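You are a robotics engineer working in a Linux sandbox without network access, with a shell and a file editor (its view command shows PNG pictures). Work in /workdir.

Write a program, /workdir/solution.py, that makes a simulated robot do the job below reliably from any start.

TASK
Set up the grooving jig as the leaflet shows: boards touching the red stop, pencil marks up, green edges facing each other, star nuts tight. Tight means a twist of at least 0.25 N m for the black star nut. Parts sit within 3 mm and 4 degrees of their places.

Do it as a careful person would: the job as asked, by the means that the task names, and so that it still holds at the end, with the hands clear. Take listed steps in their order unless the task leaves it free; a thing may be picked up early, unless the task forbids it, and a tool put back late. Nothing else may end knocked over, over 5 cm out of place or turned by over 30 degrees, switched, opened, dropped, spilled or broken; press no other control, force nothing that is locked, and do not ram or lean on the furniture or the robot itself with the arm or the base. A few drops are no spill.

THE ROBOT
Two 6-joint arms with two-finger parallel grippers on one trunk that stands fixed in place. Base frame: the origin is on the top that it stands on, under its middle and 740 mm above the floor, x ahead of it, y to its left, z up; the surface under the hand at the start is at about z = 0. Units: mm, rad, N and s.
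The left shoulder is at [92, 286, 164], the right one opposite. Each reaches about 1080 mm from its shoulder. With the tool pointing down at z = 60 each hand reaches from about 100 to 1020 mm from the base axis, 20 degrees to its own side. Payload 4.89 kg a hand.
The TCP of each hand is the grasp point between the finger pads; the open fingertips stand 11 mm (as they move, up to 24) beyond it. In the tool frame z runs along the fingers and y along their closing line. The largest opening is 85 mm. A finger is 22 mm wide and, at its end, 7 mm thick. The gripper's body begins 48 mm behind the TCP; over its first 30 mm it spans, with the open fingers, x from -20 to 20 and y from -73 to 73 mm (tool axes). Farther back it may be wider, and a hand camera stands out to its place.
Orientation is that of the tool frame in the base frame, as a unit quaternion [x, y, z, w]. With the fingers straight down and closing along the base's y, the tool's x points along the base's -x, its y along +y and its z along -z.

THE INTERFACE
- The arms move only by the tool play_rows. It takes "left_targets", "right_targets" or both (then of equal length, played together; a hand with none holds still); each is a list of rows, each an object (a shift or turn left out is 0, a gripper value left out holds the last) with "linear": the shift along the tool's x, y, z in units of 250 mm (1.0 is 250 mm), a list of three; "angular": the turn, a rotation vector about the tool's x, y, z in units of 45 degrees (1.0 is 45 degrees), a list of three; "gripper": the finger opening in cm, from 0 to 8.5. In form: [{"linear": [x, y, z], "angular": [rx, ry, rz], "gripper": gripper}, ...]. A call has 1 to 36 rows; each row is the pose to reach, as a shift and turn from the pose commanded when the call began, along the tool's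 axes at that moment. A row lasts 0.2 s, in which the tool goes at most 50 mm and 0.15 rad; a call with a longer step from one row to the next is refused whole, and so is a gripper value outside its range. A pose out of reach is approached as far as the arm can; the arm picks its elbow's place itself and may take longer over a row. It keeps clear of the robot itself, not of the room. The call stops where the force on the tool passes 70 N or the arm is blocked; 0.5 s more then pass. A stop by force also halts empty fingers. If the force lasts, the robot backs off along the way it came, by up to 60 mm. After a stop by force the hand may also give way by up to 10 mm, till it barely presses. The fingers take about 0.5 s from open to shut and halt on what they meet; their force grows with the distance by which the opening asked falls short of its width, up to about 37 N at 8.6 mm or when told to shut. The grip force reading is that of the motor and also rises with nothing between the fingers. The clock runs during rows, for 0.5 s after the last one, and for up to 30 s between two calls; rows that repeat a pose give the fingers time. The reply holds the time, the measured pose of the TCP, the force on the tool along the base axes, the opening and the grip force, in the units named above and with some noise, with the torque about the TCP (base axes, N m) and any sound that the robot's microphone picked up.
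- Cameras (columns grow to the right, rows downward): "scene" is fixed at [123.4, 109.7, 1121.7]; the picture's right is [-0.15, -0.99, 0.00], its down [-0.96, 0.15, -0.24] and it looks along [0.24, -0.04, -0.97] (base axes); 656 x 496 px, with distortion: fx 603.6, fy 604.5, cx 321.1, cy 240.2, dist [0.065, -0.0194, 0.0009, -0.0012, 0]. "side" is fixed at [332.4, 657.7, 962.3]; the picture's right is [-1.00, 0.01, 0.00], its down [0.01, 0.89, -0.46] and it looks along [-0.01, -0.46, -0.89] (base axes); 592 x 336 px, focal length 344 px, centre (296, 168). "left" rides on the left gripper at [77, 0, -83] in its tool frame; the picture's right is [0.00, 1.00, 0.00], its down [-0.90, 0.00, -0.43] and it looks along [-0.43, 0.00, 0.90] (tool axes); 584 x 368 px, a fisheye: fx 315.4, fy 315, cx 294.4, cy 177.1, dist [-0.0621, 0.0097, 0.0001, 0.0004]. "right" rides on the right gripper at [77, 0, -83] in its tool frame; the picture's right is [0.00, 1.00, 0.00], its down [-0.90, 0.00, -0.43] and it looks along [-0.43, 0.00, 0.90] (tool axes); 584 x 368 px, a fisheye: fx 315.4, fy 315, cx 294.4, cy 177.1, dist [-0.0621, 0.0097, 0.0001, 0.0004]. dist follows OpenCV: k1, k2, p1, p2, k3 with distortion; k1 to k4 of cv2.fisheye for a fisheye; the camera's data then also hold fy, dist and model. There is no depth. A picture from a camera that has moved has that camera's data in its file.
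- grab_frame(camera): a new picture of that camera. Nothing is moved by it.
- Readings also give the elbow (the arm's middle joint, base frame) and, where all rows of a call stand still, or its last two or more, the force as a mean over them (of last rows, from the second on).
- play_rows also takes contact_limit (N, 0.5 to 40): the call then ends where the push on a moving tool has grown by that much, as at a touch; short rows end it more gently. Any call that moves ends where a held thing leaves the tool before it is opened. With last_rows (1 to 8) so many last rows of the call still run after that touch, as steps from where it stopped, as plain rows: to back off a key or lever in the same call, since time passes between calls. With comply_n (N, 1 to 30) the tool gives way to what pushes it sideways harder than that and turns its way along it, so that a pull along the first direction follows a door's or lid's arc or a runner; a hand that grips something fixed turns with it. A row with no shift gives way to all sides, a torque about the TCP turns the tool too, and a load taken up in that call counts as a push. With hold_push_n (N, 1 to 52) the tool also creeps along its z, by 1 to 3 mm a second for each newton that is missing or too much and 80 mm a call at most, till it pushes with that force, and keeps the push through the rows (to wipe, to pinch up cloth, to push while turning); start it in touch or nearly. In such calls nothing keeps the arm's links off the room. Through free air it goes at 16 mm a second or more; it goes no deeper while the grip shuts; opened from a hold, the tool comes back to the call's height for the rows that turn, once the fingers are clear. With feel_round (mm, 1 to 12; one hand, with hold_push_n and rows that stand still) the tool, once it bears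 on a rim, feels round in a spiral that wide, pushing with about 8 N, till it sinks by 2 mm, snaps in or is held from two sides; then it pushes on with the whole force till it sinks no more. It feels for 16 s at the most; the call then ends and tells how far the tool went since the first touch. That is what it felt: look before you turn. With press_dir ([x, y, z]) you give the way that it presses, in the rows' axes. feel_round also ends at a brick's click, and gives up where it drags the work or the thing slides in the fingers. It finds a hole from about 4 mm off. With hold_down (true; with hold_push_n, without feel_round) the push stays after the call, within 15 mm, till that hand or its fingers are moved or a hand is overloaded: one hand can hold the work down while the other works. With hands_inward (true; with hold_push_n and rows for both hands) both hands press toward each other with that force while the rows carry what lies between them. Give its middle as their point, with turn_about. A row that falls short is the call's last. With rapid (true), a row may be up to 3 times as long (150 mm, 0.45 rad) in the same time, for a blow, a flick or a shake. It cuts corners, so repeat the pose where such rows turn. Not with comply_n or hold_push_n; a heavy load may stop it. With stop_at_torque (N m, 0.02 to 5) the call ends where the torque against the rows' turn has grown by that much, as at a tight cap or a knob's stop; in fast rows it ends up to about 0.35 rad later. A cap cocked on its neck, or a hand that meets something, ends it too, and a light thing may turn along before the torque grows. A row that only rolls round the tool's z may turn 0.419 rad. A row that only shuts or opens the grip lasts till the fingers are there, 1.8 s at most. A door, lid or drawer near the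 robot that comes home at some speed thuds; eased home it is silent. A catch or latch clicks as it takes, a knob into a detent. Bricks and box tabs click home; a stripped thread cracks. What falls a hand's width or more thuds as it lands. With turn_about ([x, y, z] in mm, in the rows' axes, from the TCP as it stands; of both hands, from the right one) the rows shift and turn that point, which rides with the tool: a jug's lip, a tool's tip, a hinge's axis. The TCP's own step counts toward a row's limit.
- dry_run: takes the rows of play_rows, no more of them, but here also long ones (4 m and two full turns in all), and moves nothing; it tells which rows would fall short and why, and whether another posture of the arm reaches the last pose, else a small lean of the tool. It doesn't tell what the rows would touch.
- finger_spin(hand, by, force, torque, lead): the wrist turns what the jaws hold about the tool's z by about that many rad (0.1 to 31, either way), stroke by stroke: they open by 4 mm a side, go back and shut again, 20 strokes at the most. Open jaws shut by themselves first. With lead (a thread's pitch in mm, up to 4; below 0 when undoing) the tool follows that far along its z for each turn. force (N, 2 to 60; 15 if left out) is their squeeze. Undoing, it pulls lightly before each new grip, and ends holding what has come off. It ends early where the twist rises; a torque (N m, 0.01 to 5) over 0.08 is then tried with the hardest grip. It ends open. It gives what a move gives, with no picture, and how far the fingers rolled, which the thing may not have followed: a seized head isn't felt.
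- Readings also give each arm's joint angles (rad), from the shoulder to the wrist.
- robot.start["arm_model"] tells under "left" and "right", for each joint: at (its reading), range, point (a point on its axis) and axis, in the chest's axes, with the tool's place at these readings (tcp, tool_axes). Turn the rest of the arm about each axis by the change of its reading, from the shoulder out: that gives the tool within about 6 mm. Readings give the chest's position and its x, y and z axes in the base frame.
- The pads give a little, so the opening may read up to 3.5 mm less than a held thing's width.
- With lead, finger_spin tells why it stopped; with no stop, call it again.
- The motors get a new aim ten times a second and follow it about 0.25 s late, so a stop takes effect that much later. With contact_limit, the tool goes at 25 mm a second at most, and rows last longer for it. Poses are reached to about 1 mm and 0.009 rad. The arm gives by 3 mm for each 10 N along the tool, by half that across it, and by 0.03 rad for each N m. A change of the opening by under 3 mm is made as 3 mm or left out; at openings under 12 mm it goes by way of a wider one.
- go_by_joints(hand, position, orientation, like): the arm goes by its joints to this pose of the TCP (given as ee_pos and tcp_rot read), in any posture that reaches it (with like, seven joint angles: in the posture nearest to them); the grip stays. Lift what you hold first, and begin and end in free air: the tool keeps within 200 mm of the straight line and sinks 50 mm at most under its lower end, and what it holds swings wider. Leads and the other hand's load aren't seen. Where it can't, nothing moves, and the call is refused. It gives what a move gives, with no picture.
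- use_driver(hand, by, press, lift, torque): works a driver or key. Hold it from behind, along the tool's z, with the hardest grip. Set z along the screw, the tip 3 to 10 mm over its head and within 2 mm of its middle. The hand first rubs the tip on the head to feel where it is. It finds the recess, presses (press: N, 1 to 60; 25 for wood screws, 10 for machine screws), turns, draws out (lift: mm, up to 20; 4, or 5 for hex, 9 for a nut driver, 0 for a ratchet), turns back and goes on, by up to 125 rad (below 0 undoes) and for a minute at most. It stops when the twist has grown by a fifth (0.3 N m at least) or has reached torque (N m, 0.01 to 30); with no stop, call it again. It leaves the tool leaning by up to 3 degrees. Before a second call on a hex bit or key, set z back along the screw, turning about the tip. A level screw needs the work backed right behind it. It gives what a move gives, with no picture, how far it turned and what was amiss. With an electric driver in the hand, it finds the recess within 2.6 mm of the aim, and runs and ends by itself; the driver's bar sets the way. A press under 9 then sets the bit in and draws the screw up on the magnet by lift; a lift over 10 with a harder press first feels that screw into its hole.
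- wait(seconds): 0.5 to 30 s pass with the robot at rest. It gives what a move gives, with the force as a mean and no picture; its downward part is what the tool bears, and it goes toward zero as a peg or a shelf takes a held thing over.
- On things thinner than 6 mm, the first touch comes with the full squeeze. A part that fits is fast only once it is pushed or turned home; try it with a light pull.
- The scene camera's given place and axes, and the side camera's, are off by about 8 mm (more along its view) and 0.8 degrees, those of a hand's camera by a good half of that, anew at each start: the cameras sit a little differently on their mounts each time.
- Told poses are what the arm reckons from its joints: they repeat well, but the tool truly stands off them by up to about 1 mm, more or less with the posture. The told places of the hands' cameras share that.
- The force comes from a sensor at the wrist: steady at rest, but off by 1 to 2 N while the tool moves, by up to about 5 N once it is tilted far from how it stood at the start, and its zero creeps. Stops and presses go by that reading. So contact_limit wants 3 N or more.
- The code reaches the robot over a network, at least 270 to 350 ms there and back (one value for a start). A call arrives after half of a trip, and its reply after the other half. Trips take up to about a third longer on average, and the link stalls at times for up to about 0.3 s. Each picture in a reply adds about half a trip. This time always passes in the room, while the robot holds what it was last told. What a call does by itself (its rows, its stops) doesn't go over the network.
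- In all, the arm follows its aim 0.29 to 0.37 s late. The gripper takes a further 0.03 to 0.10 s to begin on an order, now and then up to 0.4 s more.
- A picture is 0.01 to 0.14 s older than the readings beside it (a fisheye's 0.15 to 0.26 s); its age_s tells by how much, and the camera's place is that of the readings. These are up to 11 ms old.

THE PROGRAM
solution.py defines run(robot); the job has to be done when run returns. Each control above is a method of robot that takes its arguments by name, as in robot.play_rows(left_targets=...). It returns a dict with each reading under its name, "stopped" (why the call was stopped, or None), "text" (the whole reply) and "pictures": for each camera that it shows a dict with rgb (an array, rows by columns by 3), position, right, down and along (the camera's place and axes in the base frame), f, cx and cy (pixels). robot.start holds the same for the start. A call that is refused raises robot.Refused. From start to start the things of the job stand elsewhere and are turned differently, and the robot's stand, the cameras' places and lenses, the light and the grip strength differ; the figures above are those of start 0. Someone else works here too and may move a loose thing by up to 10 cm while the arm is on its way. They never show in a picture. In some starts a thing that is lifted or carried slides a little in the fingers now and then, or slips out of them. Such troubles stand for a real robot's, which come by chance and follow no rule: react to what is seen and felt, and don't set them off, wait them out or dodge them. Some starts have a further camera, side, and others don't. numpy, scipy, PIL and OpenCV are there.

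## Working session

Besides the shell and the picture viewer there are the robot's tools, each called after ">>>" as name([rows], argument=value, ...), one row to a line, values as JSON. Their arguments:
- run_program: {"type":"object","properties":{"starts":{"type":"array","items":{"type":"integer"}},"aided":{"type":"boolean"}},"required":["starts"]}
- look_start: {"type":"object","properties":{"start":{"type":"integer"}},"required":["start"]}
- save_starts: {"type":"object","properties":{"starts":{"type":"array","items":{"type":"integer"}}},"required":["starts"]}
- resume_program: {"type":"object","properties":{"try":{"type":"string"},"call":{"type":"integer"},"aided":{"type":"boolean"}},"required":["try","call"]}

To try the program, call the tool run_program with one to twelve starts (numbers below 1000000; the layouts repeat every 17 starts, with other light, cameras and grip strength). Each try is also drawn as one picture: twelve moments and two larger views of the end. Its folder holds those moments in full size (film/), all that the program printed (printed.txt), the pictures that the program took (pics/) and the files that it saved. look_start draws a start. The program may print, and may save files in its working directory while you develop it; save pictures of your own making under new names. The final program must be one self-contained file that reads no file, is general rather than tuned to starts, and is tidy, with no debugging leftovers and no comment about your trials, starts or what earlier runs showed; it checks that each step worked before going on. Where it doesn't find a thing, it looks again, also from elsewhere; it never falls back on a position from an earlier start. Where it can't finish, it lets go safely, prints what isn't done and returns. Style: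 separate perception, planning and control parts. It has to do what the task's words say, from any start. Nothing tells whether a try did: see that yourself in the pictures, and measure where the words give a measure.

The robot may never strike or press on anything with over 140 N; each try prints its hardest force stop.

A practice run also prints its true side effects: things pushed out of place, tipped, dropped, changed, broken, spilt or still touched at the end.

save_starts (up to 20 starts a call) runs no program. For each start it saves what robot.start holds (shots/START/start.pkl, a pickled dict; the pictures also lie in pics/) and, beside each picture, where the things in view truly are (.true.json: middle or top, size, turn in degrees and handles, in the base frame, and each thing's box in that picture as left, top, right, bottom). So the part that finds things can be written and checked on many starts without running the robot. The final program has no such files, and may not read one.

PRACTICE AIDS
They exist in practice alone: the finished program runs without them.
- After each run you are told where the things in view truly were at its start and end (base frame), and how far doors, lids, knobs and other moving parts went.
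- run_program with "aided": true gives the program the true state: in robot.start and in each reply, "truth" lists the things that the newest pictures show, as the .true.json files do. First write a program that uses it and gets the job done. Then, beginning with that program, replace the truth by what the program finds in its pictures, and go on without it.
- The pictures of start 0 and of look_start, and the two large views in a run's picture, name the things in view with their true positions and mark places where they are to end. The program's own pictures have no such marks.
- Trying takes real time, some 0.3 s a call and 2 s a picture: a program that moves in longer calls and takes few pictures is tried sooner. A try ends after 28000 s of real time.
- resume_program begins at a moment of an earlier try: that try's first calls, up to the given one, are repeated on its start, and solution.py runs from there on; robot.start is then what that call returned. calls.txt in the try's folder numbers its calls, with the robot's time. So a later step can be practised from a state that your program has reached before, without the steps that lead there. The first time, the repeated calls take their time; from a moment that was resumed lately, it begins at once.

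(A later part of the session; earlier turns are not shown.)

```bash
cd /workdir && cat src/c_plan.py
```

```text
# ======================================================================================
# Planning
# ======================================================================================

class ArmModel:
    """Closed-form kinematics of one arm, elbow up, for a batch of tool poses."""

    BALLS_OF_FOOT, BALLS_TO_ELBOW = 2, 22

    def __init__(self, model, chest):
        points, axes = np.array(model["point"]) + chest, np.array(model["axis"])
        across = axes[1]

        def in_plane(link):
            return length(link - across * (link @ across))

        self.base = points[0]
        self.sense = axes[0][2]
        self.shoulder_side, self.elbow_side, self.wrist_side = (points[[1, 3, 5]] - self.base) @ across
        self.upper, self.fore = in_plane(points[3] - points[1]), in_plane(points[4] - points[3])
        self.wrist = abs((points[6] - points[5]) @ axes[5])
        self.hand = abs((np.array(model["tcp"]) + chest - points[5]) @ axes[6])
        self.limits = np.array(model["range"])[[0, 1, 3, 4, 5, 6]]

    def bearing(self, poses):
        """The direction of the arm's plane."""
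        centre = poses[..., :3, 3] - self.hand * poses[..., :3, 2] - self.base
        sine = np.clip(self.wrist_side / length(centre[..., :2]), -1, 1)
        return np.arctan2(centre[..., 1], centre[..., 0]) - np.arcsin(sine)

    def solve(self, poses):
        """Joint angles, the joints' places, and how far (rad) the nearest joint is from its limit."""
        along = poses[:, :3, 2]
        centre = poses[:, :3, 3] - self.hand * along
        bearing = self.bearing(poses)
        out, across = heading(bearing), heading(bearing + np.pi / 2)
        link = unit(np.cross(along, across))
        reach = centre - self.wrist * link - self.base
        ahead, above = (reach * out).sum(1), reach[:, 2]
        cosine = (ahead ** 2 + above ** 2 - self.upper ** 2 - self.fore ** 2) / (2 * self.upper * self.fore)
        bend = np.arccos(np.clip(cosine, -1, 1))
        lean = np.arctan2(ahead, above) - np.arctan2(self.fore * np.sin(bend), self.upper + self.fore * np.cos(bend))
        roll = np.arctan2((np.cross(-link, poses[:, :3, 0]) * along).sum(1), -(link * poses[:, :3, 0]).sum(1))
        joints = np.stack([self.sense * bearing, lean, bend,
                           lean + bend + np.arctan2(link[:, 2], (link * out).sum(1)),
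                           np.pi / 2 - self.sense * np.arcsin(np.clip((along * across).sum(1), -1, 1)),
                           self.sense * roll], 1)
        room = np.minimum(joints - self.limits[:, 0], self.limits[:, 1] - joints).min(1)
        room = np.minimum(room, (length((centre - self.base)[:, :2]) - abs(self.wrist_side) - 20) / 100)
        room = np.minimum(room, bend - 0.25)
        shoulder = self.base + self.shoulder_side * across
        upper = self.upper * (np.sin(lean)[:, None] * out + np.cos(lean)[:, None] * UP)
        places = {"shoulder": shoulder, "upper end": shoulder + upper,
                  "elbow": self.base + upper + self.elbow_side * across,
                  "fore end": self.base + ahead[:, None] * out + above[:, None] * UP + self.elbow_side * across,
                  "wrist": centre - self.wrist * link, "centre": centre, "flange": centre + 100 * along,
                  "across": across, "link": link, "along": along}
        return joints, places, room

    def balls(self, poses):
        """The arm without its gripper as balls (x, y, z, radius), from its foot to its flange."""
        at = self.solve(poses)[1]
        base = np.broadcast_to(self.base, at["centre"].shape)
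        outward = np.sign(self.shoulder_side) * at["across"]
        chain = [(base * (1, 1, 0), base * (1, 1, 0.5), 2, 78), (base + 15 * UP, at["shoulder"] + 15 * outward, 4, 66),
                 (at["shoulder"], at["upper end"], 9, 60), (at["upper end"] + 15 * outward, at["elbow"], 3, 66),
                 (at["elbow"], at["fore end"], 8, 48), (at["fore end"] - 15 * outward, at["wrist"], 4, 48),
                 (at["wrist"] - 15 * at["link"], at["centre"], 3, 48),
                 (at["centre"] - 15 * at["along"], at["flange"], 3, 46)]
        balls = []
        for start, end, count, radius in chain:
            middles = start[:, None] + np.linspace(0, 1, count)[:, None] * (end - start)[:, None]
            balls.append(np.concatenate([middles, np.full((len(poses), count, 1), radius)], 2))
        return np.concatenate(balls, 1)

    def split(self, pose):
        """A tool pose as position, lean, and a yaw that never takes the wrist through its stop."""
        lean = turn_between(-UP, pose[:3, 2])
        yaw = yaw_of(rigid(turn=-lean) @ pose @ FINGERS_DOWN)
        bearing = self.bearing(pose)
        return np.r_[pose[:3, 3], lean, bearing + wrap(yaw - bearing)]

    @staticmethod
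    def join(state):
        return rigid(state[:3], state[3:6]) @ level(yaw=state[6]) @ FINGERS_DOWN

    def rows_through(self, poses, shift, turn):
        """Poses along straight legs between the given ones, in steps that ease in and out."""
        rows = []
        for start, end in zip(map(self.split, poses), map(self.split, poses[1:])):
            change = end - start
            rolls_only = length(change[:3]) < 0.5 and length(change[3:6]) < 0.005
            swing = abs(change[6]) / (2.7 if rolls_only else 1) + length(change[3:6])
            count = int(np.ceil(max(length(change[:3]) / shift, swing / turn, 1)))
            weights = np.r_[0.5, np.ones(count - 1), 0.5] if count > 1 else np.ones(1)
            rows += [self.join(start + part * change) for part in np.cumsum(weights) / weights.sum()]
        return rows


class Boxes:
    """A set of boxes, made from (frame, blocks in that frame) pairs."""

    def __init__(self, groups):
        groups = [(frame, np.reshape(blocks, (-1, 2, 3))) for frame, blocks in groups]
        self.middles = np.concatenate([carry(frame, blocks.mean(1)) for frame, blocks in groups])
        self.axes = np.concatenate([np.tile(frame[:3, :3], (len(blocks), 1, 1)) for frame, blocks in groups])
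        self.halves = np.concatenate([(blocks[:, 1] - blocks[:, 0]) / 2 for _, blocks in groups])

    def gap_to_balls(self, balls):
        """The least distance to each set of balls."""
        local = np.einsum("bij,nkbi->nkbj", self.axes, balls[:, :, None, :3] - self.middles, optimize=True)
        return (length(np.maximum(abs(local) - self.halves, 0)) - balls[:, :, None, 3]).min((1, 2))

    def gap_to_boxes(self, poses, others):
        """A lower bound on the distance to other boxes, with this set carried to each of the poses."""
        axes = poses[:, None, :3, :3] @ self.axes
        offsets = others.middles - (self.middles @ poses[:, :3, :3].swapaxes(1, 2) + poses[:, None, :3, 3])[:, :, None]
        overlap = abs(np.einsum("nkij,bil->nkbjl", axes, others.axes, optimize=True))
        own = abs(offsets @ axes) - self.halves[:, None] - (overlap * others.halves[:, None]).sum(4)
        theirs = (abs(np.einsum("nkbi,bil->nkbl", offsets, others.axes, optimize=True)) - others.halves
                  - (overlap * self.halves[:, None, :, None]).sum(3))
        return np.maximum(own.max(3), theirs.max(3)).min((1, 2))


@dataclass(eq=False)
class Part:
    kind: Kind
    pose: np.ndarray
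    placed: bool = False

    @property
    def middle(self):
        return carry(self.pose, self.kind.middle)


@dataclass(eq=False)
class Slot:
    """A place in the jig, in the jig's frame; the part fits as well at each of the `turns`."""
    kind: Kind
    pose: np.ndarray
    turns: tuple = (0.0,)
    part: Part = None


def leaflet_slots():
    """The places of the parts, in the order in which the leaflet fills them."""
    any_way, stack = tuple(np.arange(12) * np.pi / 6), BOARD.thickness + RAIL.thickness
    return ([Slot(BOARD, level(STOP_FACE - BOARD.length / 2, sign * BOARD.width / 2, BOARD.thickness)) for sign in (1, -1)]
            + [Slot(STRIP, level(0, sign * STUD_Y, STRIP.thickness), (0.0, np.pi)) for sign in (1, -1)]
            + [Slot(RAIL, level(sign * STUD_X, 0, stack, -sign * np.pi / 2)) for sign in (1, -1)]
            + [Slot(WASHER, level(*stud[:2], stack + WASHER.thickness), any_way) for stud in STUDS]
            + [Slot(NUT, level(*stud[:2], stack + WASHER.thickness + NUT.thickness), any_way) for stud in STUDS])


class Scene:
    """What is known to be on the table."""

    TABLE = ((-2000, -2000, -100), (2000, 2000, 0))
    MAST = [((-150, -52, 0), (75, 52, 150)), ((-60, -45, 0), (45, 45, 1100))]
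    UNSEEN = [((100, -800, 0), (900, 800, 70)), ((560, -450, 0), (900, 450, 270))]
    JIG_BLOCKS = [((-JIG_HALF[0], -JIG_HALF[1], -JIG_TOP), (*JIG_HALF, 0)),
                  ((STOP_FACE, -STOP_HALF, 0), (STOP_BACK, STOP_HALF, STOP_HEIGHT))]
    STUD_BLOCKS = [(stud - (STUD_RADIUS, STUD_RADIUS, 0), stud + (STUD_RADIUS, STUD_RADIUS, STUD_HEIGHT)) for stud in STUDS]

    def __init__(self):
        self.jig = self.leaflet = None
        self.parts, self.slots = [], leaflet_slots()

    @property
    def placed(self):
        return [part for part in self.parts if part.placed]

    def loose(self, kind):
        return [part for part in self.parts if part.kind is kind and not part.placed]

    def slots_of(self, kind):
        return [slot for slot in self.slots if slot.kind is kind]

    def missing(self, kind):
        """How many parts of this kind are still to be found."""
        wanted = sum(slot.part is None for slot in self.slots_of(kind)) if self.slots_of(kind) else 1
        return wanted - len(self.loose(kind))

    def add(self, kind, poses):
        """Notes parts at these poses, as far as they are new and wanted."""
        for part in (Part(kind, pose) for pose in poses):
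            known = [other for other in self.parts if other.kind is kind or other.kind is NUT and kind is WASHER]
            if self.missing(kind) > 0 and all(length(other.middle - part.middle) > 0.7 * other.kind.width for other in known):
                self.parts.append(part)

    def occupy(self, slot, part):
        slot.part, part.placed = part, True

    def vacate(self, part):
        part.placed = False
        for slot in self.slots:
            slot.part = None if slot.part is part else slot.part

    def misfit(self, part, slot):
        """By what shift and what angle the part is off the slot."""
        off = inverse(self.jig @ slot.pose) @ part.pose
        turn = 0.0 if part.kind.discs else min(abs(wrap(yaw_of(off) - turn)) for turn in slot.turns)
        return off[:3, 3], np.hypot(turn, tilt_of(off))

    def fits(self, part, slot):
        """Whether the part lies in the slot, or so that pushing, pressing or screwing will get it there."""
        shift, turn = self.misfit(part, slot)
        if part.kind is BOARD:
            return -22 < shift[0] < 2 and -4 < shift[1] * np.sign(slot.pose[1, 3]) < 15 and abs(shift[2]) < 3 and turn < 0.06
        sinks = part.kind.underside(inverse(self.jig) @ part.pose) < STUD_HEIGHT + (2 if part.kind is NUT else -1)
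        return length(shift[:2]) < 2.5 and shift[2] > -3 and sinks and turn < (0.3 if part.kind.discs else 0.15)

    def adopt(self, part):
        """Counts a loose part as placed if it lies in an empty slot."""
        for slot in self.slots_of(part.kind):
            if slot.part is None and self.fits(part, slot):
                self.occupy(slot, part)
                break
        return part.placed

    def note_push(self, slot, start):
        """Moves the slot's board to where a push along the x of `start` has brought it."""
        lies = inverse(self.jig) @ slot.part.pose
        axis = int(abs(start[1, 0]) > 0.5)
        lies[axis, 3] = slot.pose[axis, 3]
        slot.part.pose = self.jig @ (level(*lies[:3, 3]) if axis else lies)

    def things(self, without=None):
        """All that stands on the table, as (frame, boxes in that frame) pairs."""
        groups = [(np.eye(4), self.MAST)]
        if self.leaflet is None:
            return groups + [(np.eye(4), self.UNSEEN)]
        half = LEAFLET_WIDTH / 2 + 5
        groups += [(self.jig, self.JIG_BLOCKS + self.STUD_BLOCKS),
                   (self.leaflet @ rigid(turn=(0, -LEAFLET_SLOPE, 0)), ((0, -half, -200), (LEAFLET_LENGTH, half, 3)))]
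        return groups + [group for part in self.parts if part is not without for group in part.kind.solids(part.pose)]

    def obstacles(self, without=None):
        return Boxes([(np.eye(4), self.TABLE)] + self.things(without))


class Space:
    """The room that one arm has, with its fingers at some opening and perhaps a load in them."""

    MARGIN = 12.0

    def __init__(self, arm, obstacles, other_arm, gap, load=()):
        self.arm, self.obstacles, self.other_arm = arm, obstacles, other_arm
        self.body = Boxes([(np.eye(4), hand_blocks(gap)), (np.eye(4), CAMERA_BLOCK), *load])

    def clearance(self, poses):
        """The least distance to anything at each of these tool poses; below zero also out of reach."""
        poses = np.asarray(poses)
        balls = self.arm.balls(poses)
        near = np.concatenate([balls[:, :self.arm.BALLS_TO_ELBOW], np.tile(self.other_arm, (len(poses), 1, 1))], 1)
        near[..., :3] = (near[..., :3] - poses[:, None, :3, 3]) @ poses[:, :3, :3]
        between = length(balls[:, :, None, :3] - self.other_arm[:, :3]) - balls[:, :, None, 3] - self.other_arm[:, 3]
        gaps = [self.body.gap_to_boxes(poses, self.obstacles), self.body.gap_to_balls(near), between.min((1, 2)) - 15,
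                self.obstacles.gap_to_balls(balls[:, self.arm.BALLS_OF_FOOT:]) - 5]
        return np.where(self.arm.solve(poses)[2] > 0.04, np.min(gaps, 0), -1e3)

    def along(self, poses):
        return self.clearance(self.arm.rows_through(poses, 15, 0.08)).min()

    def route(self, start, goal):
        """Poses through which the tool gets clear from start to goal, or None."""
        ends = self.clearance([start, goal])
        if ends[1] < 0:
            return None
        needed = min(self.MARGIN, ends.min() - 1)
        for stops in self.detours(self.arm.split(start), self.arm.split(goal)):
            way = [self.arm.join(stop) for stop in stops] + [goal]
            if self.clearance(way).min() >= needed and self.along([start] + way) >= needed:
                return way
        return None

    @staticmethod
    def detours(start, goal):
        """Sets of stops on the way, the plainest first: none, then level at some height, then at random."""
        yield []
        for lift in (0, 50):
            above = [np.r_[end[:2], max(start[2], goal[2]) + lift, end[3:]] for end in (start, goal)]
            yield [stop for stop, end in zip(above, (start, goal)) if stop[2] > end[2] + 1]
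        chance, cost = np.random.default_rng(0), np.array([1, 1, 2, 300, 300, 300, 150])
        for count, spread in ((1, 1.0), (2, 1.0), (2, 2.0)):
            options = start + np.sort(chance.uniform(0, 1, (120, count, 1)), 1) * (goal - start)
            options += spread * chance.normal(0, (90, 90, 0, 0, 0, 0, 0.6), options.shape)
            options[..., 2] = max(start[2], goal[2]) + spread * abs(chance.normal(0, 40, options.shape[:2]))
            yield from sorted(options, key=lambda stops: length(np.diff([start, *stops, goal], axis=0) * cost).sum())


PARKED = {"left": tool_pose((300, 720, 400), 0.8), "right": tool_pose((300, -720, 400), -0.8)}
OTHER_SIDE = {"left": "right", "right": "left"}
GRIP_DEPTH, RELEASE, MOST_SLANT = 9.5, 4.5, np.radians(56)
WORK_AREA = {"centre": (340, 0), "half": (400, 650)}


def lift_for(kind):
    """How high a part is lifted: over all that lies about, and a long part higher, as it may swing."""
    return 72 + 0.09 * kind.length


@dataclass
class Grip:
    """A way to hold a part: `hold` is the tool's pose in the part's frame."""
    side: str
    part: Part
    hold: np.ndarray
    opening: float

    def tool_at(self, part_pose):
        return part_pose @ self.hold


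def hold_with_tips_at(kind, tips):
    return tips @ rigid((0, 0, -tip_reach(kind.width)))


def flat_holds(kind, plain):
    """Holds across a flat part, handiest first; `plain` ones are upright and near its middle."""
    offsets = np.arange(0, 46 if plain else kind.length / 2 - 14, 15)
    leans = (0,) if plain else np.radians((0, 15, -15, 30, -30))
    options = itertools.product(np.r_[offsets, -offsets[1:]], leans, (GRIP_DEPTH, GRIP_DEPTH - 2), (0, np.pi))
    for offset, lean, depth, yaw in sorted(options, key=lambda one: abs(one[0]) + 120 * abs(one[1]) - 20 * one[2]):
        yield hold_with_tips_at(kind, tool_pose((offset, 0, 8 * abs(np.sin(lean)) - depth), yaw, lean))


def straight_holds(kind):
    """Holds along a round part's axis. A nut is best taken between its lobes; a washer that lies flat, by the very tips."""
    yaws = np.radians(np.add.outer((0, 30, 15, 45), np.arange(0, 360, 60))).ravel()
    for depth, yaw in itertools.product((13, 10) if kind is NUT else (4.5, 0.2), yaws):
        yield hold_with_tips_at(kind, tool_pose((0, 0, -depth), yaw))


def fitting_holds(kind):
    """The holds in which a part can be fitted to the jig."""
    return list(straight_holds(kind) if kind.discs else flat_holds(kind, True))


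def righting_holds(part):
    """Holds on a nut's rim with the fingers level, those first that lie nearest to its axis."""
    axis = part.pose[:3, 2]
    yaws = np.arange(12) * np.pi / 6 if abs(axis[2]) > 0.97 else np.arctan2(axis[1], axis[0]) + np.array([0, np.pi])
    holds = []
    for yaw, pitch in itertools.product(yaws, np.radians((0, 12, -12, 24, -24, 35, -35, 45, -45, 55, -55))):
        for aside, beyond in ((0, 6.5), (4, 5), (-4, 5), (7, 3), (-7, 3)):
            tips = tool_pose(part.middle, yaw, pitch) @ rigid((aside, 0, beyond))
            holds.append(hold_with_tips_at(part.kind, inverse(part.pose) @ tips))
    return sorted(holds, key=lambda hold: round(slant_of(hold) / 0.1))


def resting_poses(grip):
    """Ways in which the held part can lie at the origin, as lists: upright first, then a nut on its side and on its rim."""
    kind = grip.part.kind
    square = level(yaw=-np.arctan2(-grip.hold[0, 1], grip.hold[1, 1]))
    for tilt in np.radians((0, 49, 86) if kind is NUT else (0,)):
        poses = [rigid(turn=(0, sign * tilt, 0)) @ square for sign in ((1, -1) if tilt else (1,))]
        poses = [shifted(pose, -kind.underside(pose) * UP) for pose in poses if slant_of(grip.tool_at(pose)) < MOST_SLANT]
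        yield [level(yaw=turn * np.pi / 4) @ pose for pose in poses for turn in range(8)]


class Planner:
    """Chooses arms, viewpoints, grips and places to put things down; one arm works while the other is parked."""

    def __init__(self, scene, arms):
        self.scene, self.arms = scene, arms
        self.parked = {side: arm.balls(PARKED[side][None])[0] for side, arm in arms.items()}
        self.working, self.failed_grips = "right", []

    def space(self, side, gap, without=None, load=(), other_arm=None):
        other_arm = self.parked[OTHER_SIDE[side]] if other_arm is None else other_arm
        return Space(self.arms[side], self.scene.obstacles(without), other_arm, gap, load)

    def sides_for(self, point):
        """The arms, the handier one first."""
        def awkwardness(side):
            return abs(length((point - self.arms[side].base)[:2]) - 450) - 120 * (side == self.working)

        return sorted(self.arms, key=awkwardness)

    def viewpoints(self, point, height, count, facing=0.0):
        """An arm, and up to `count` poses about `height` over the point from which its camera sees it from different sides."""
        yaws = facing + np.radians((0, 90, -90, 45, -45, 135, -135, 180))
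        for extra, back, pitch in ((0, 0, 0), (30, 60, 0), (30, -80, -0.45), (120, 0, -0.2), (120, 110, 0.15), (120, -150, -0.6)):
            poses = np.array([tool_pose(point + (height + extra) * UP - back * heading(yaw), yaw, pitch) for yaw in yaws])
            for side in self.sides_for(point):
                free = np.flatnonzero(self.space(side, FULL_GAP).clearance(poses) > Space.MARGIN + 3)
                if len(free) >= count:
                    others = sorted(free[1:], key=lambda k: abs(abs(wrap(yaws[k] - yaws[free[0]])) - 1.6))
                    return side, list(poses[[free[0], *others][:count]])
        return self.working, []

    def reachable(self, space, poses, lift):
        """Yields the indices of the tool poses that can be come down to from `lift` above."""
        for index, pose in enumerate(poses):
            column = np.array([shifted(pose, height * UP) for height in (0, 20, 45, lift)])
            if space.arm.solve(column)[2].min() > 0.08 and all(space.clearance(part).min() > 1.2 for part in (column[:1], column[1:])):
                yield index

    def reaches(self, side, pose, gap, part=None, lift=72):
        return bool(list(self.reachable(self.space(side, gap, part), [pose], lift)))

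    def has_failed(self, tool):
        return any(length((tool - failed)[:3, 3]) < 6 and abs(tool[:3, 1] @ failed[:3, 1]) > 0.98 for failed in self.failed_grips)

    def grips(self, part, holds):
        """Yields the grips by which the part can be taken, in the order of the holds."""
        kind, sides = part.kind, self.sides_for(part.middle)
        spaces = {side: self.space(side, kind.width + 6, part) for side in sides}
        for hold, side in itertools.product(holds, sides):
            tool = part.pose @ hold
            if slant_of(tool) < MOST_SLANT and not self.has_failed(tool) and list(self.reachable(spaces[side], [tool], lift_for(kind))):
                spare = next((spare for spare in (18, 12) if self.reaches(side, tool, kind.width + spare, part)), 6)
                yield Grip(side, part, hold, kind.width + spare)

    def landings(self, grip, places):
        """Yields those of the places where the grip can put the part down."""
        space = self.space(grip.side, grip.part.kind.width + RELEASE, grip.part)
        for index in self.reachable(space, (grip.tool_at(place) for place in places), lift_for(grip.part.kind)):
            yield places[index]

    def transfer(self, part, places):
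        """A grip that takes the part straight to one of the places, and that place; or None."""
        for grip in itertools.islice(self.grips(part, fitting_holds(part.kind)), 60):
            if part.kind is NUT and not self.can_spin(grip.side, grip.tool_at(places[0]), part):
                continue
            start = self.arms[grip.side].split(grip.tool_at(part.pose))[6]
            handiest = sorted(places, key=lambda place: abs(self.arms[grip.side].split(grip.tool_at(place))[6] - start / 2))
            for place in self.landings(grip, handiest):
                return grip, place
        return None

    def handiest(self, parts, places):
        """The part to take next: one that lies on top, that can go straight to its place, and that is near."""
        parts = sorted(parts, key=lambda part: length(part.middle - places[0][:3, 3]) - 100 * (part.middle[2] > 24))
        return next((part for plan in (self.transfer, self.regrip) for part in parts if plan(part, places)), parts[0])

    def squaring_pushes(self, slack):
        """(slot, start, travel, fingers' gap) of the pushes that the boards need, sideways first, in the jig's frame."""
        sideways, lengthways = [], []
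        for slot, fence in zip(self.scene.slots_of(BOARD), self.scene.slots_of(STRIP)):
            lies, sign = inverse(self.scene.jig) @ slot.part.pose, np.sign(slot.pose[1, 3])
            edge = (sign * carry(lies, [(x * STRIP.length / 2, sign * BOARD.width / 2, 0) for x in (-1, 1)])[:, 1]).max()
            if edge > BOARD.width + slack and fence.part is None:
                sideways.append((slot, level(0, sign * (edge + 16), 4, -sign * np.pi / 2), edge + 5 - BOARD.width, 66))
            short = (slot.pose - lies)[0, 3]
            if short > slack:
                lengthways.append((slot, level(lies[0, 3] - BOARD.length / 2 - 17, slot.pose[1, 3], 4), short + 9, 0))
        return sideways + lengthways

    def can_spin(self, side, tool, part):
        """Whether this arm has room to turn its wrist at the tool's pose, or as much as the other has."""
        poses = [tool @ level(yaw=turn * np.pi / 8) for turn in range(16)]
        room = {one: (self.space(one, 58, part).clearance(poses) > 3).sum() for one in self.arms}
        return room[side] >= room[OTHER_SIDE[side]]

    def free_places(self, part, poses):
        """The poses, moved to where the part lies well clear of all else and within easy reach; the best first."""
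        spots = np.mgrid[220:541:32, -544:545:32, 0:1].reshape(3, -1).T
        feet = np.array([arm.base * (1, 1, 0) for arm in self.arms.values()])
        spots = spots[length(spots[:, None] - feet).min(1) > 230]
        others = Boxes(self.scene.things(part) + [(level(*foot), ((-85, -85, 0), (85, 85, 100))) for foot in feet]
                       + [(np.eye(4), ((0, y, 0), (900, y + 10, 100))) for y in (-650, 640)])
        options = []
        for pose in poses:
            places = np.array([shifted(pose, spot) for spot in spots])
            room = Boxes([(np.eye(4), part.kind.block)]).gap_to_boxes(places, others)
            cost = length(spots[:, :2] - part.middle[:2]) - 6 * np.minimum(room, 70)
            options += [(cost[k], places[k]) for k in np.argsort(cost)[:16] if room[k] > 20]
        return [place for _, place in sorted(options, key=lambda option: option[0])]

    def resting_place(self, grip):
        """A free place on the table for the held part, as upright as the grip allows; or None."""
        for poses in resting_poses(grip):
            for place in self.landings(grip, self.free_places(grip.part, poses)):
                return place
        return None

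    def regrip(self, part, places):
        """A grip, and a place on the table from where the part is better to take than it is now; or None."""
        holds = righting_holds(part) if part.kind is NUT else fitting_holds(WASHER) if part.kind is WASHER else flat_holds(part.kind, False)
        grips = list(itertools.islice(self.grips(part, holds), 40))
        for rank in range(3 if part.kind is NUT else 1):
            for grip in grips:
                poses = list(resting_poses(grip))[rank]
                if poses and (rank == 0 or tilt_of(poses[0]) < tilt_of(part.pose) - 0.3):
                    for place in itertools.islice(self.landings(grip, self.free_places(part, poses)), 8):
                        if rank or self.transfer_from(part, place, places):
                            return grip, place
        return None

    def transfer_from(self, part, pose, places):
        """The transfer that there would be if the part lay at this pose."""
        now, part.pose = part.pose, pose
        plan, part.pose = self.transfer(part, places), now
        return plan
```

```bash
cd /workdir && cat src/d_control.py dbg.py expf.py rs.py lg.py dd.py
```

```text
# ======================================================================================
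# Control
# ======================================================================================

ROW_SHIFT, ROW_TURN, ROWS_PER_CALL = 45.0, 0.14, 36


class Setback(Exception):
    """Something did not go as planned."""


class Hand:
    """One arm with its gripper and camera. Moves are given as poses of the tool."""

    def __init__(self, rig, side):
        self.rig, self.side = rig, side
        self.lens = Lens(rig.robot.start["pictures"][side])
        self.arm = ArmModel(rig.robot.start["arm_model"][side], rig.robot.start["chest position"])
        self.aim, self.grip = self.pose, None

    def read(self, name):
        return self.rig.reply[f"{self.side}_{name}"]

    @property
    def pose(self):
        return rigid(self.read("ee_pos"), Rotation.from_quat(self.read("tcp_rot")).as_rotvec())

    @property
    def gap(self):
        return self.read("finger_gap")

    @property
    def holds(self):
        return self.grip is not None and abs(self.gap - self.grip.part.kind.width) < 5

    def track_aim(self, goal):
        """Rows count from the pose last commanded, which the arm meets but for a little friction."""
        miss = inverse(goal) @ self.pose
        share = 0.25 if length(miss[:3, 3]) < 0.9 and length(turn_of(miss)) < 0.008 else 1.0
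        self.aim = goal @ rigid(share * miss[:3, 3], share * turn_of(miss))

    def play(self, poses, gap=None, **options):
        """Runs through the poses, one a row; tells why it stopped, or None."""
        for first in range(0, len(poses), ROWS_PER_CALL):
            batch = poses[first:first + ROWS_PER_CALL]
            steps = inverse(poses[first - 1] if first else self.aim) @ np.array(batch)
            opening = {} if gap is None else {"gripper": float(np.clip(gap, 0, FULL_GAP)) / 10}
            rows = [{"linear": (step[:3, 3] / 250).tolist(), "angular": (turn_of(step) / (np.pi / 4)).tolist(), **opening}
                    for step in steps]
            stopped = self.rig.call("play_rows", **{f"{self.side}_targets": rows}, **options)["stopped"]
            self.track_aim(batch[-1])
            if stopped:
                return stopped
        return None

    def move(self, *goals, gap=None, step=ROW_SHIFT):
        stopped = self.play(self.arm.rows_through([self.aim, *goals], step, ROW_TURN) + [goals[-1]], gap)
        if stopped:
            raise Setback(stopped)

    def feel(self, goal, force=4.0, step=4.0):
        """Moves gently toward the goal; tells whether something stopped the tool."""
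        return bool(self.play(self.arm.rows_through([self.aim, goal], step, ROW_TURN), contact_limit=force))

    def rise(self, height, gap=None):
        self.move(shifted(self.aim, height * UP), gap=gap, step=25)

    def set_gap(self, gap):
        self.play([self.aim] * 2, gap)

    def feel_for_hole(self, force):
        self.play([self.aim] * 3, hold_push_n=force, feel_round=3)
        self.aim = self.pose

    def spin(self, angle, torque):
        """Turns a nut with the fingers; tells how far they rolled and whether the twist reached the torque."""
        reply = self.rig.call("finger_spin", hand=self.side, by=angle, force=15, torque=torque,
                              lead=THREAD_PITCH * np.sign(angle))
        self.aim = self.pose
        return abs(reply["fingers rolled"]), "torque asked for" in (reply["stopped"] or "")

    def look(self):
        data = self.rig.call("grab_frame", camera=self.side)["pictures"][self.side]
        return Picture(data, self.lens, self.pose, self.gap, self.rig.arm_balls())


class Rig:
    """The robot, its newest readings and its two hands."""

    def __init__(self, robot):
        self.robot, self.reply = robot, robot.start
        self.hands = {side: Hand(self, side) for side in PARKED}

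    def call(self, name, **arguments):
        try:
            reply = getattr(self.robot, name)(**arguments)
        except self.robot.Refused as refusal:
            raise Setback(f"the robot refused: {refusal}") from refusal
        self.reply = {**self.reply, **reply}
        return reply

    def arm_balls(self, sides=PARKED):
        return np.concatenate([self.hands[side].arm.balls(self.hands[side].pose[None])[0] for side in sides])


# ---- debugging harness (not part of the solution)
import pickle as _pk, time as _tm, traceback as _tb
np.set_printoptions(precision=2,suppress=True,linewidth=220)
_LOG=[]; _PICS=[]; _G={}
def note(*a): _LOG.append(' '.join(str(x) for x in a))
def _fmt(v):
    if isinstance(v,np.ndarray) and v.shape==(4,4): return '<%s y%.2f t%.2f>'%(' '.join('%.2f'%x for x in v[:3,3]),np.degrees(yaw_of(v)),np.degrees(min(tilt_of(v),np.pi-tilt_of(v)) if _G.get('fold') else tilt_of(v)))
    if isinstance(v,Slot): return 'slot:'+v.kind.name+str(v.pose[:2,3].round())
    if isinstance(v,(tuple,list)): return '('+', '.join(_fmt(x) for x in v[:10])+')'
    if isinstance(v,(float,np.floating)): return '%.2f'%v
    if isinstance(v,Kind): return v.name
    if isinstance(v,Part): return v.kind.name+_fmt(v.pose)
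    if isinstance(v,Grip): return 'Grip(%s %s hold%s o%.0f)'%(v.side,_fmt(v.part),_fmt(v.hold),v.opening)
    if isinstance(v,Hand): return v.side
    if isinstance(v,Picture): return 'pic%s'%getattr(v,'n','')
    if isinstance(v,(str,int,bool,np.bool_,type(None))): return str(v)[:160]
    if isinstance(v,np.ndarray) and v.size<8: return str(v)
    return type(v).__name__
_call=Rig.call
def _c(self,name,**k):
    _G['n']=_G.get('n',0)+1
    try: r=_call(self,name,**k)
    except Exception as e: note('  #%d'%_G['n'],name,'REFUSED',e); raise
    if 'truth' in r and r['truth']:
        _G.setdefault('truth',[]).append((_G['n'],r['truth']))
    if name!='grab_frame':
        side=k.get('hand') or ('left' if 'left_targets' in k else 'right'); h=self.hands[side]; rows=k.get(side+'_targets',[])
        o={a:b for a,b in k.items() if not a.endswith('targets') and a!='hand'}
        note('  #%d t%.1f'%(_G['n'],self.reply['time_s']),name if name!='play_rows' else '',side[0],'%dr'%len(rows),o or '',_fmt(h.pose),'F',np.array(h.read('force')),'T',np.array(h.read('ft_torque')),'gap',h.gap,h.read('grip_force'),('STOP '+r['stopped'][:150]) if r.get('stopped') else '')
        extra=[l for l in r.get('text','').split('\n') if l.strip() and not l.startswith(('left_','right_','time_s','chest','stopped'))]
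        extra=[l for l in extra if 'joints allow' not in l]
        if extra: note('      TEXT',' | '.join(extra)[:500])
    return r
Rig.call=_c
_look=Hand.look
def _l(self):
    p=_look(self); p.n=len(_PICS); p.side=self.side; _PICS.append(p); note('  #%d look %s pic%d'%(_G['n'],self.side,p.n),_fmt(p.tool)); return p
Hand.look=_l
def trace(owner,*names):
    for name in names:
        get=(lambda n:owner.get(n)) if isinstance(owner,dict) else (lambda n:getattr(owner,n,None))
        if get(name) is None: continue
        def mk(f,name):
            def w(*a,**k):
                args=', '.join(_fmt(x) for x in a[(0 if isinstance(owner,dict) else 1):])
                if not isinstance(owner,dict): note('>',name,args)
                t=_tm.process_time()
                try: r=f(*a,**k)
                except Setback as e: note('! Setback in',name,e); raise
                if isinstance(owner,dict): note('  =',name,args,'->',_fmt(r),'%.1fs'%(_tm.process_time()-t))
                elif r is not None: note('<',name,_fmt(r))
                return r
            return w
        w=mk(get(name),name)
        if isinstance(owner,dict): owner[name]=w
        else: setattr(owner,name,w)
def dump(extra=None):
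    open('log.txt','w').write('\n'.join(_LOG)+'\n')
    P=[dict(raw=p.raw.astype(np.uint8),told=p.told,tool=p.tool,gap=p.gap,balls=p.arm_balls,side=p.side) for p in _PICS]
    L={p.side:dict(focal=p.lens.focal,centre=p.lens.centre,terms=p.lens.terms,correction=p.lens.correction,tint=p.lens.table_tint) for p in _PICS}
    _pk.dump((P,L,_G.get('truth'),extra),open('dump.pkl','wb'))
trace(globals(),'find_jig','find_leaflet','calibrate','find_flat','find_round','fit_held_flat','fit_lying','refit_round','measure_lying','measure_again','measure_placed')
_fj=fit_jig
def fit_jig(p,g,parts):
    r=_fj(p,g,parts); note('  = fit_jig',_fmt(inverse(g)@r)); return r
trace(Worker,'take','line_up','set_down','push','press','clear_hands','release','slip_over_studs','lay')
trace(Scout,'search','take_stock','examine')
trace(Planner,'regrip')
trace(Job,'see_to','see_on_stud','square_boards','unscrew','fingers_round','insist')
_ins=Scout.inspect
def _i(self):
    r=_ins(self); note('INSPECT',' '.join(p.kind.name[-5:]+_fmt(inverse(self.scene.jig)@p.pose) for p in self.scene.placed if not p.kind.discs),'unseen',len(r)); return r
Scout.inspect=_i
_ts=Scout.take_stock
def _t(self,p):
    _ts(self,p); note('STOCK',' '.join(_fmt(p) for p in self.scene.parts if not p.placed))
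Scout.take_stock=_t
_pr=print
def print(*a): note('PRINT',*a); _pr('#%d'%_G.get('n',0),str(a[0])[:110])
def run(robot):
    job=Job(robot)
    try: job.do()
    except Exception: note(_tb.format_exc()); _pr(_tb.format_exc()[-500:])
    finally: dump(dict(jig=job.scene.jig,leaflet=job.scene.leaflet))
import sys,glob,re
for d in sorted(glob.glob('/workdir/runs/%s_start*'%sys.argv[1])):
    try: L=open(d+'/log.txt').read().split('\n')
    except Exception: print(d,'no log'); continue
    t=[l for l in L if re.match(r'  #\d+ t',l)]
    print('==',d.split('/')[-1],int(d.split('start')[-1])%17,t[-1].split()[:2] if t else '')
    n=''
    for l in L:
        m=re.match(r'  (#\d+)',l)
        if m: n=m.group(1)
        if l.startswith('PRINT') or 'Traceback' in l or 'REFUSED' in l or 'sound' in l: print('  ',n,l[:170])
import sys,glob,re
L=open(glob.glob('/workdir/runs/%s/log.txt'%sys.argv[1])[0]).read().split('\n'); a,b=int(sys.argv[2]),int(sys.argv[3]); n=0; W=int(sys.argv[4]) if len(sys.argv)>4 else 190
for l in L:
    m=re.match(r'  #(\d+)',l)
    if m: n=int(m.group(1))
    if a<=n<=b:
        l=re.sub(r'(\d\.\d)\d',r'\1',l) if not l.startswith('  =') else re.sub(r'(\d\d\.\d)\d',r'\1',l)
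        l=re.sub(r' T \[[^\]]*\]','',l).replace("'contact_limit'",'cl').replace('the force on the tool changed by as much as was asked','contact').replace('stopped in ','')
        if len(sys.argv)>5 and not re.search(sys.argv[5],l): continue
        print(re.sub(' +',' ',l)[:W])
import pickle,numpy as np,cv2,solution as S,glob
from mont import mont
np.set_printoptions(precision=2,suppress=True,linewidth=200)
L_=S.CAMERA_LEAN; CM=np.array([[0,-np.cos(L_),-np.sin(L_),76.8],[1,0,0,0],[0,-np.sin(L_),np.cos(L_),-83.6],[0,0,0,1]])
def load(d):
    d=d if '/' in d else glob.glob('/workdir/runs/'+d)[0]
    P,L,T,extra=pickle.load(open(d+'/dump.pkl','rb')); lens={}
    for k,l in L.items():
        q=S.Lens(dict(f=l['focal'][0],fy=l['focal'][1],cx=l['centre'][0],cy=l['centre'][1],dist=l['terms'],rgb=P[0]['raw']))
        q.correction=l['correction']; q.table_tint=l['tint']; q.calibrated=True; lens[k]=q
    pics=[]
    for n,p in enumerate(P):
        t=p['told']; q=S.Picture(dict(right=t[:3,0],down=t[:3,1],along=t[:3,2],position=t[:3,3],rgb=p['raw']),lens[p['side']],p['tool'] if 'tool' in p else t@S.inverse(CM),p['gap'],p['balls']); q.n=n; q.side=p['side']; pics.append(q)
    return pics,T,extra
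def bgr(p): return np.ascontiguousarray(p.raw[:,:,::-1].astype(np.uint8))
def crop(p,pt,r=60,s=3,pts=None,g=1.0):
    c=p.project(np.array(pt,float)); M=np.array([[s,0,(r-c[0])*s],[0,s,(r-c[1])*s]])
    im=cv2.warpAffine((255*(bgr(p)/255.)**g).astype(np.uint8),M,(2*r*s,2*r*s),flags=cv2.INTER_CUBIC)
    if pts is not None:
        for u in p.project(pts): cv2.circle(im,tuple(np.round(M@np.r_[u,1]).astype(int).tolist()),1,(0,0,255),-1)
    return im
```

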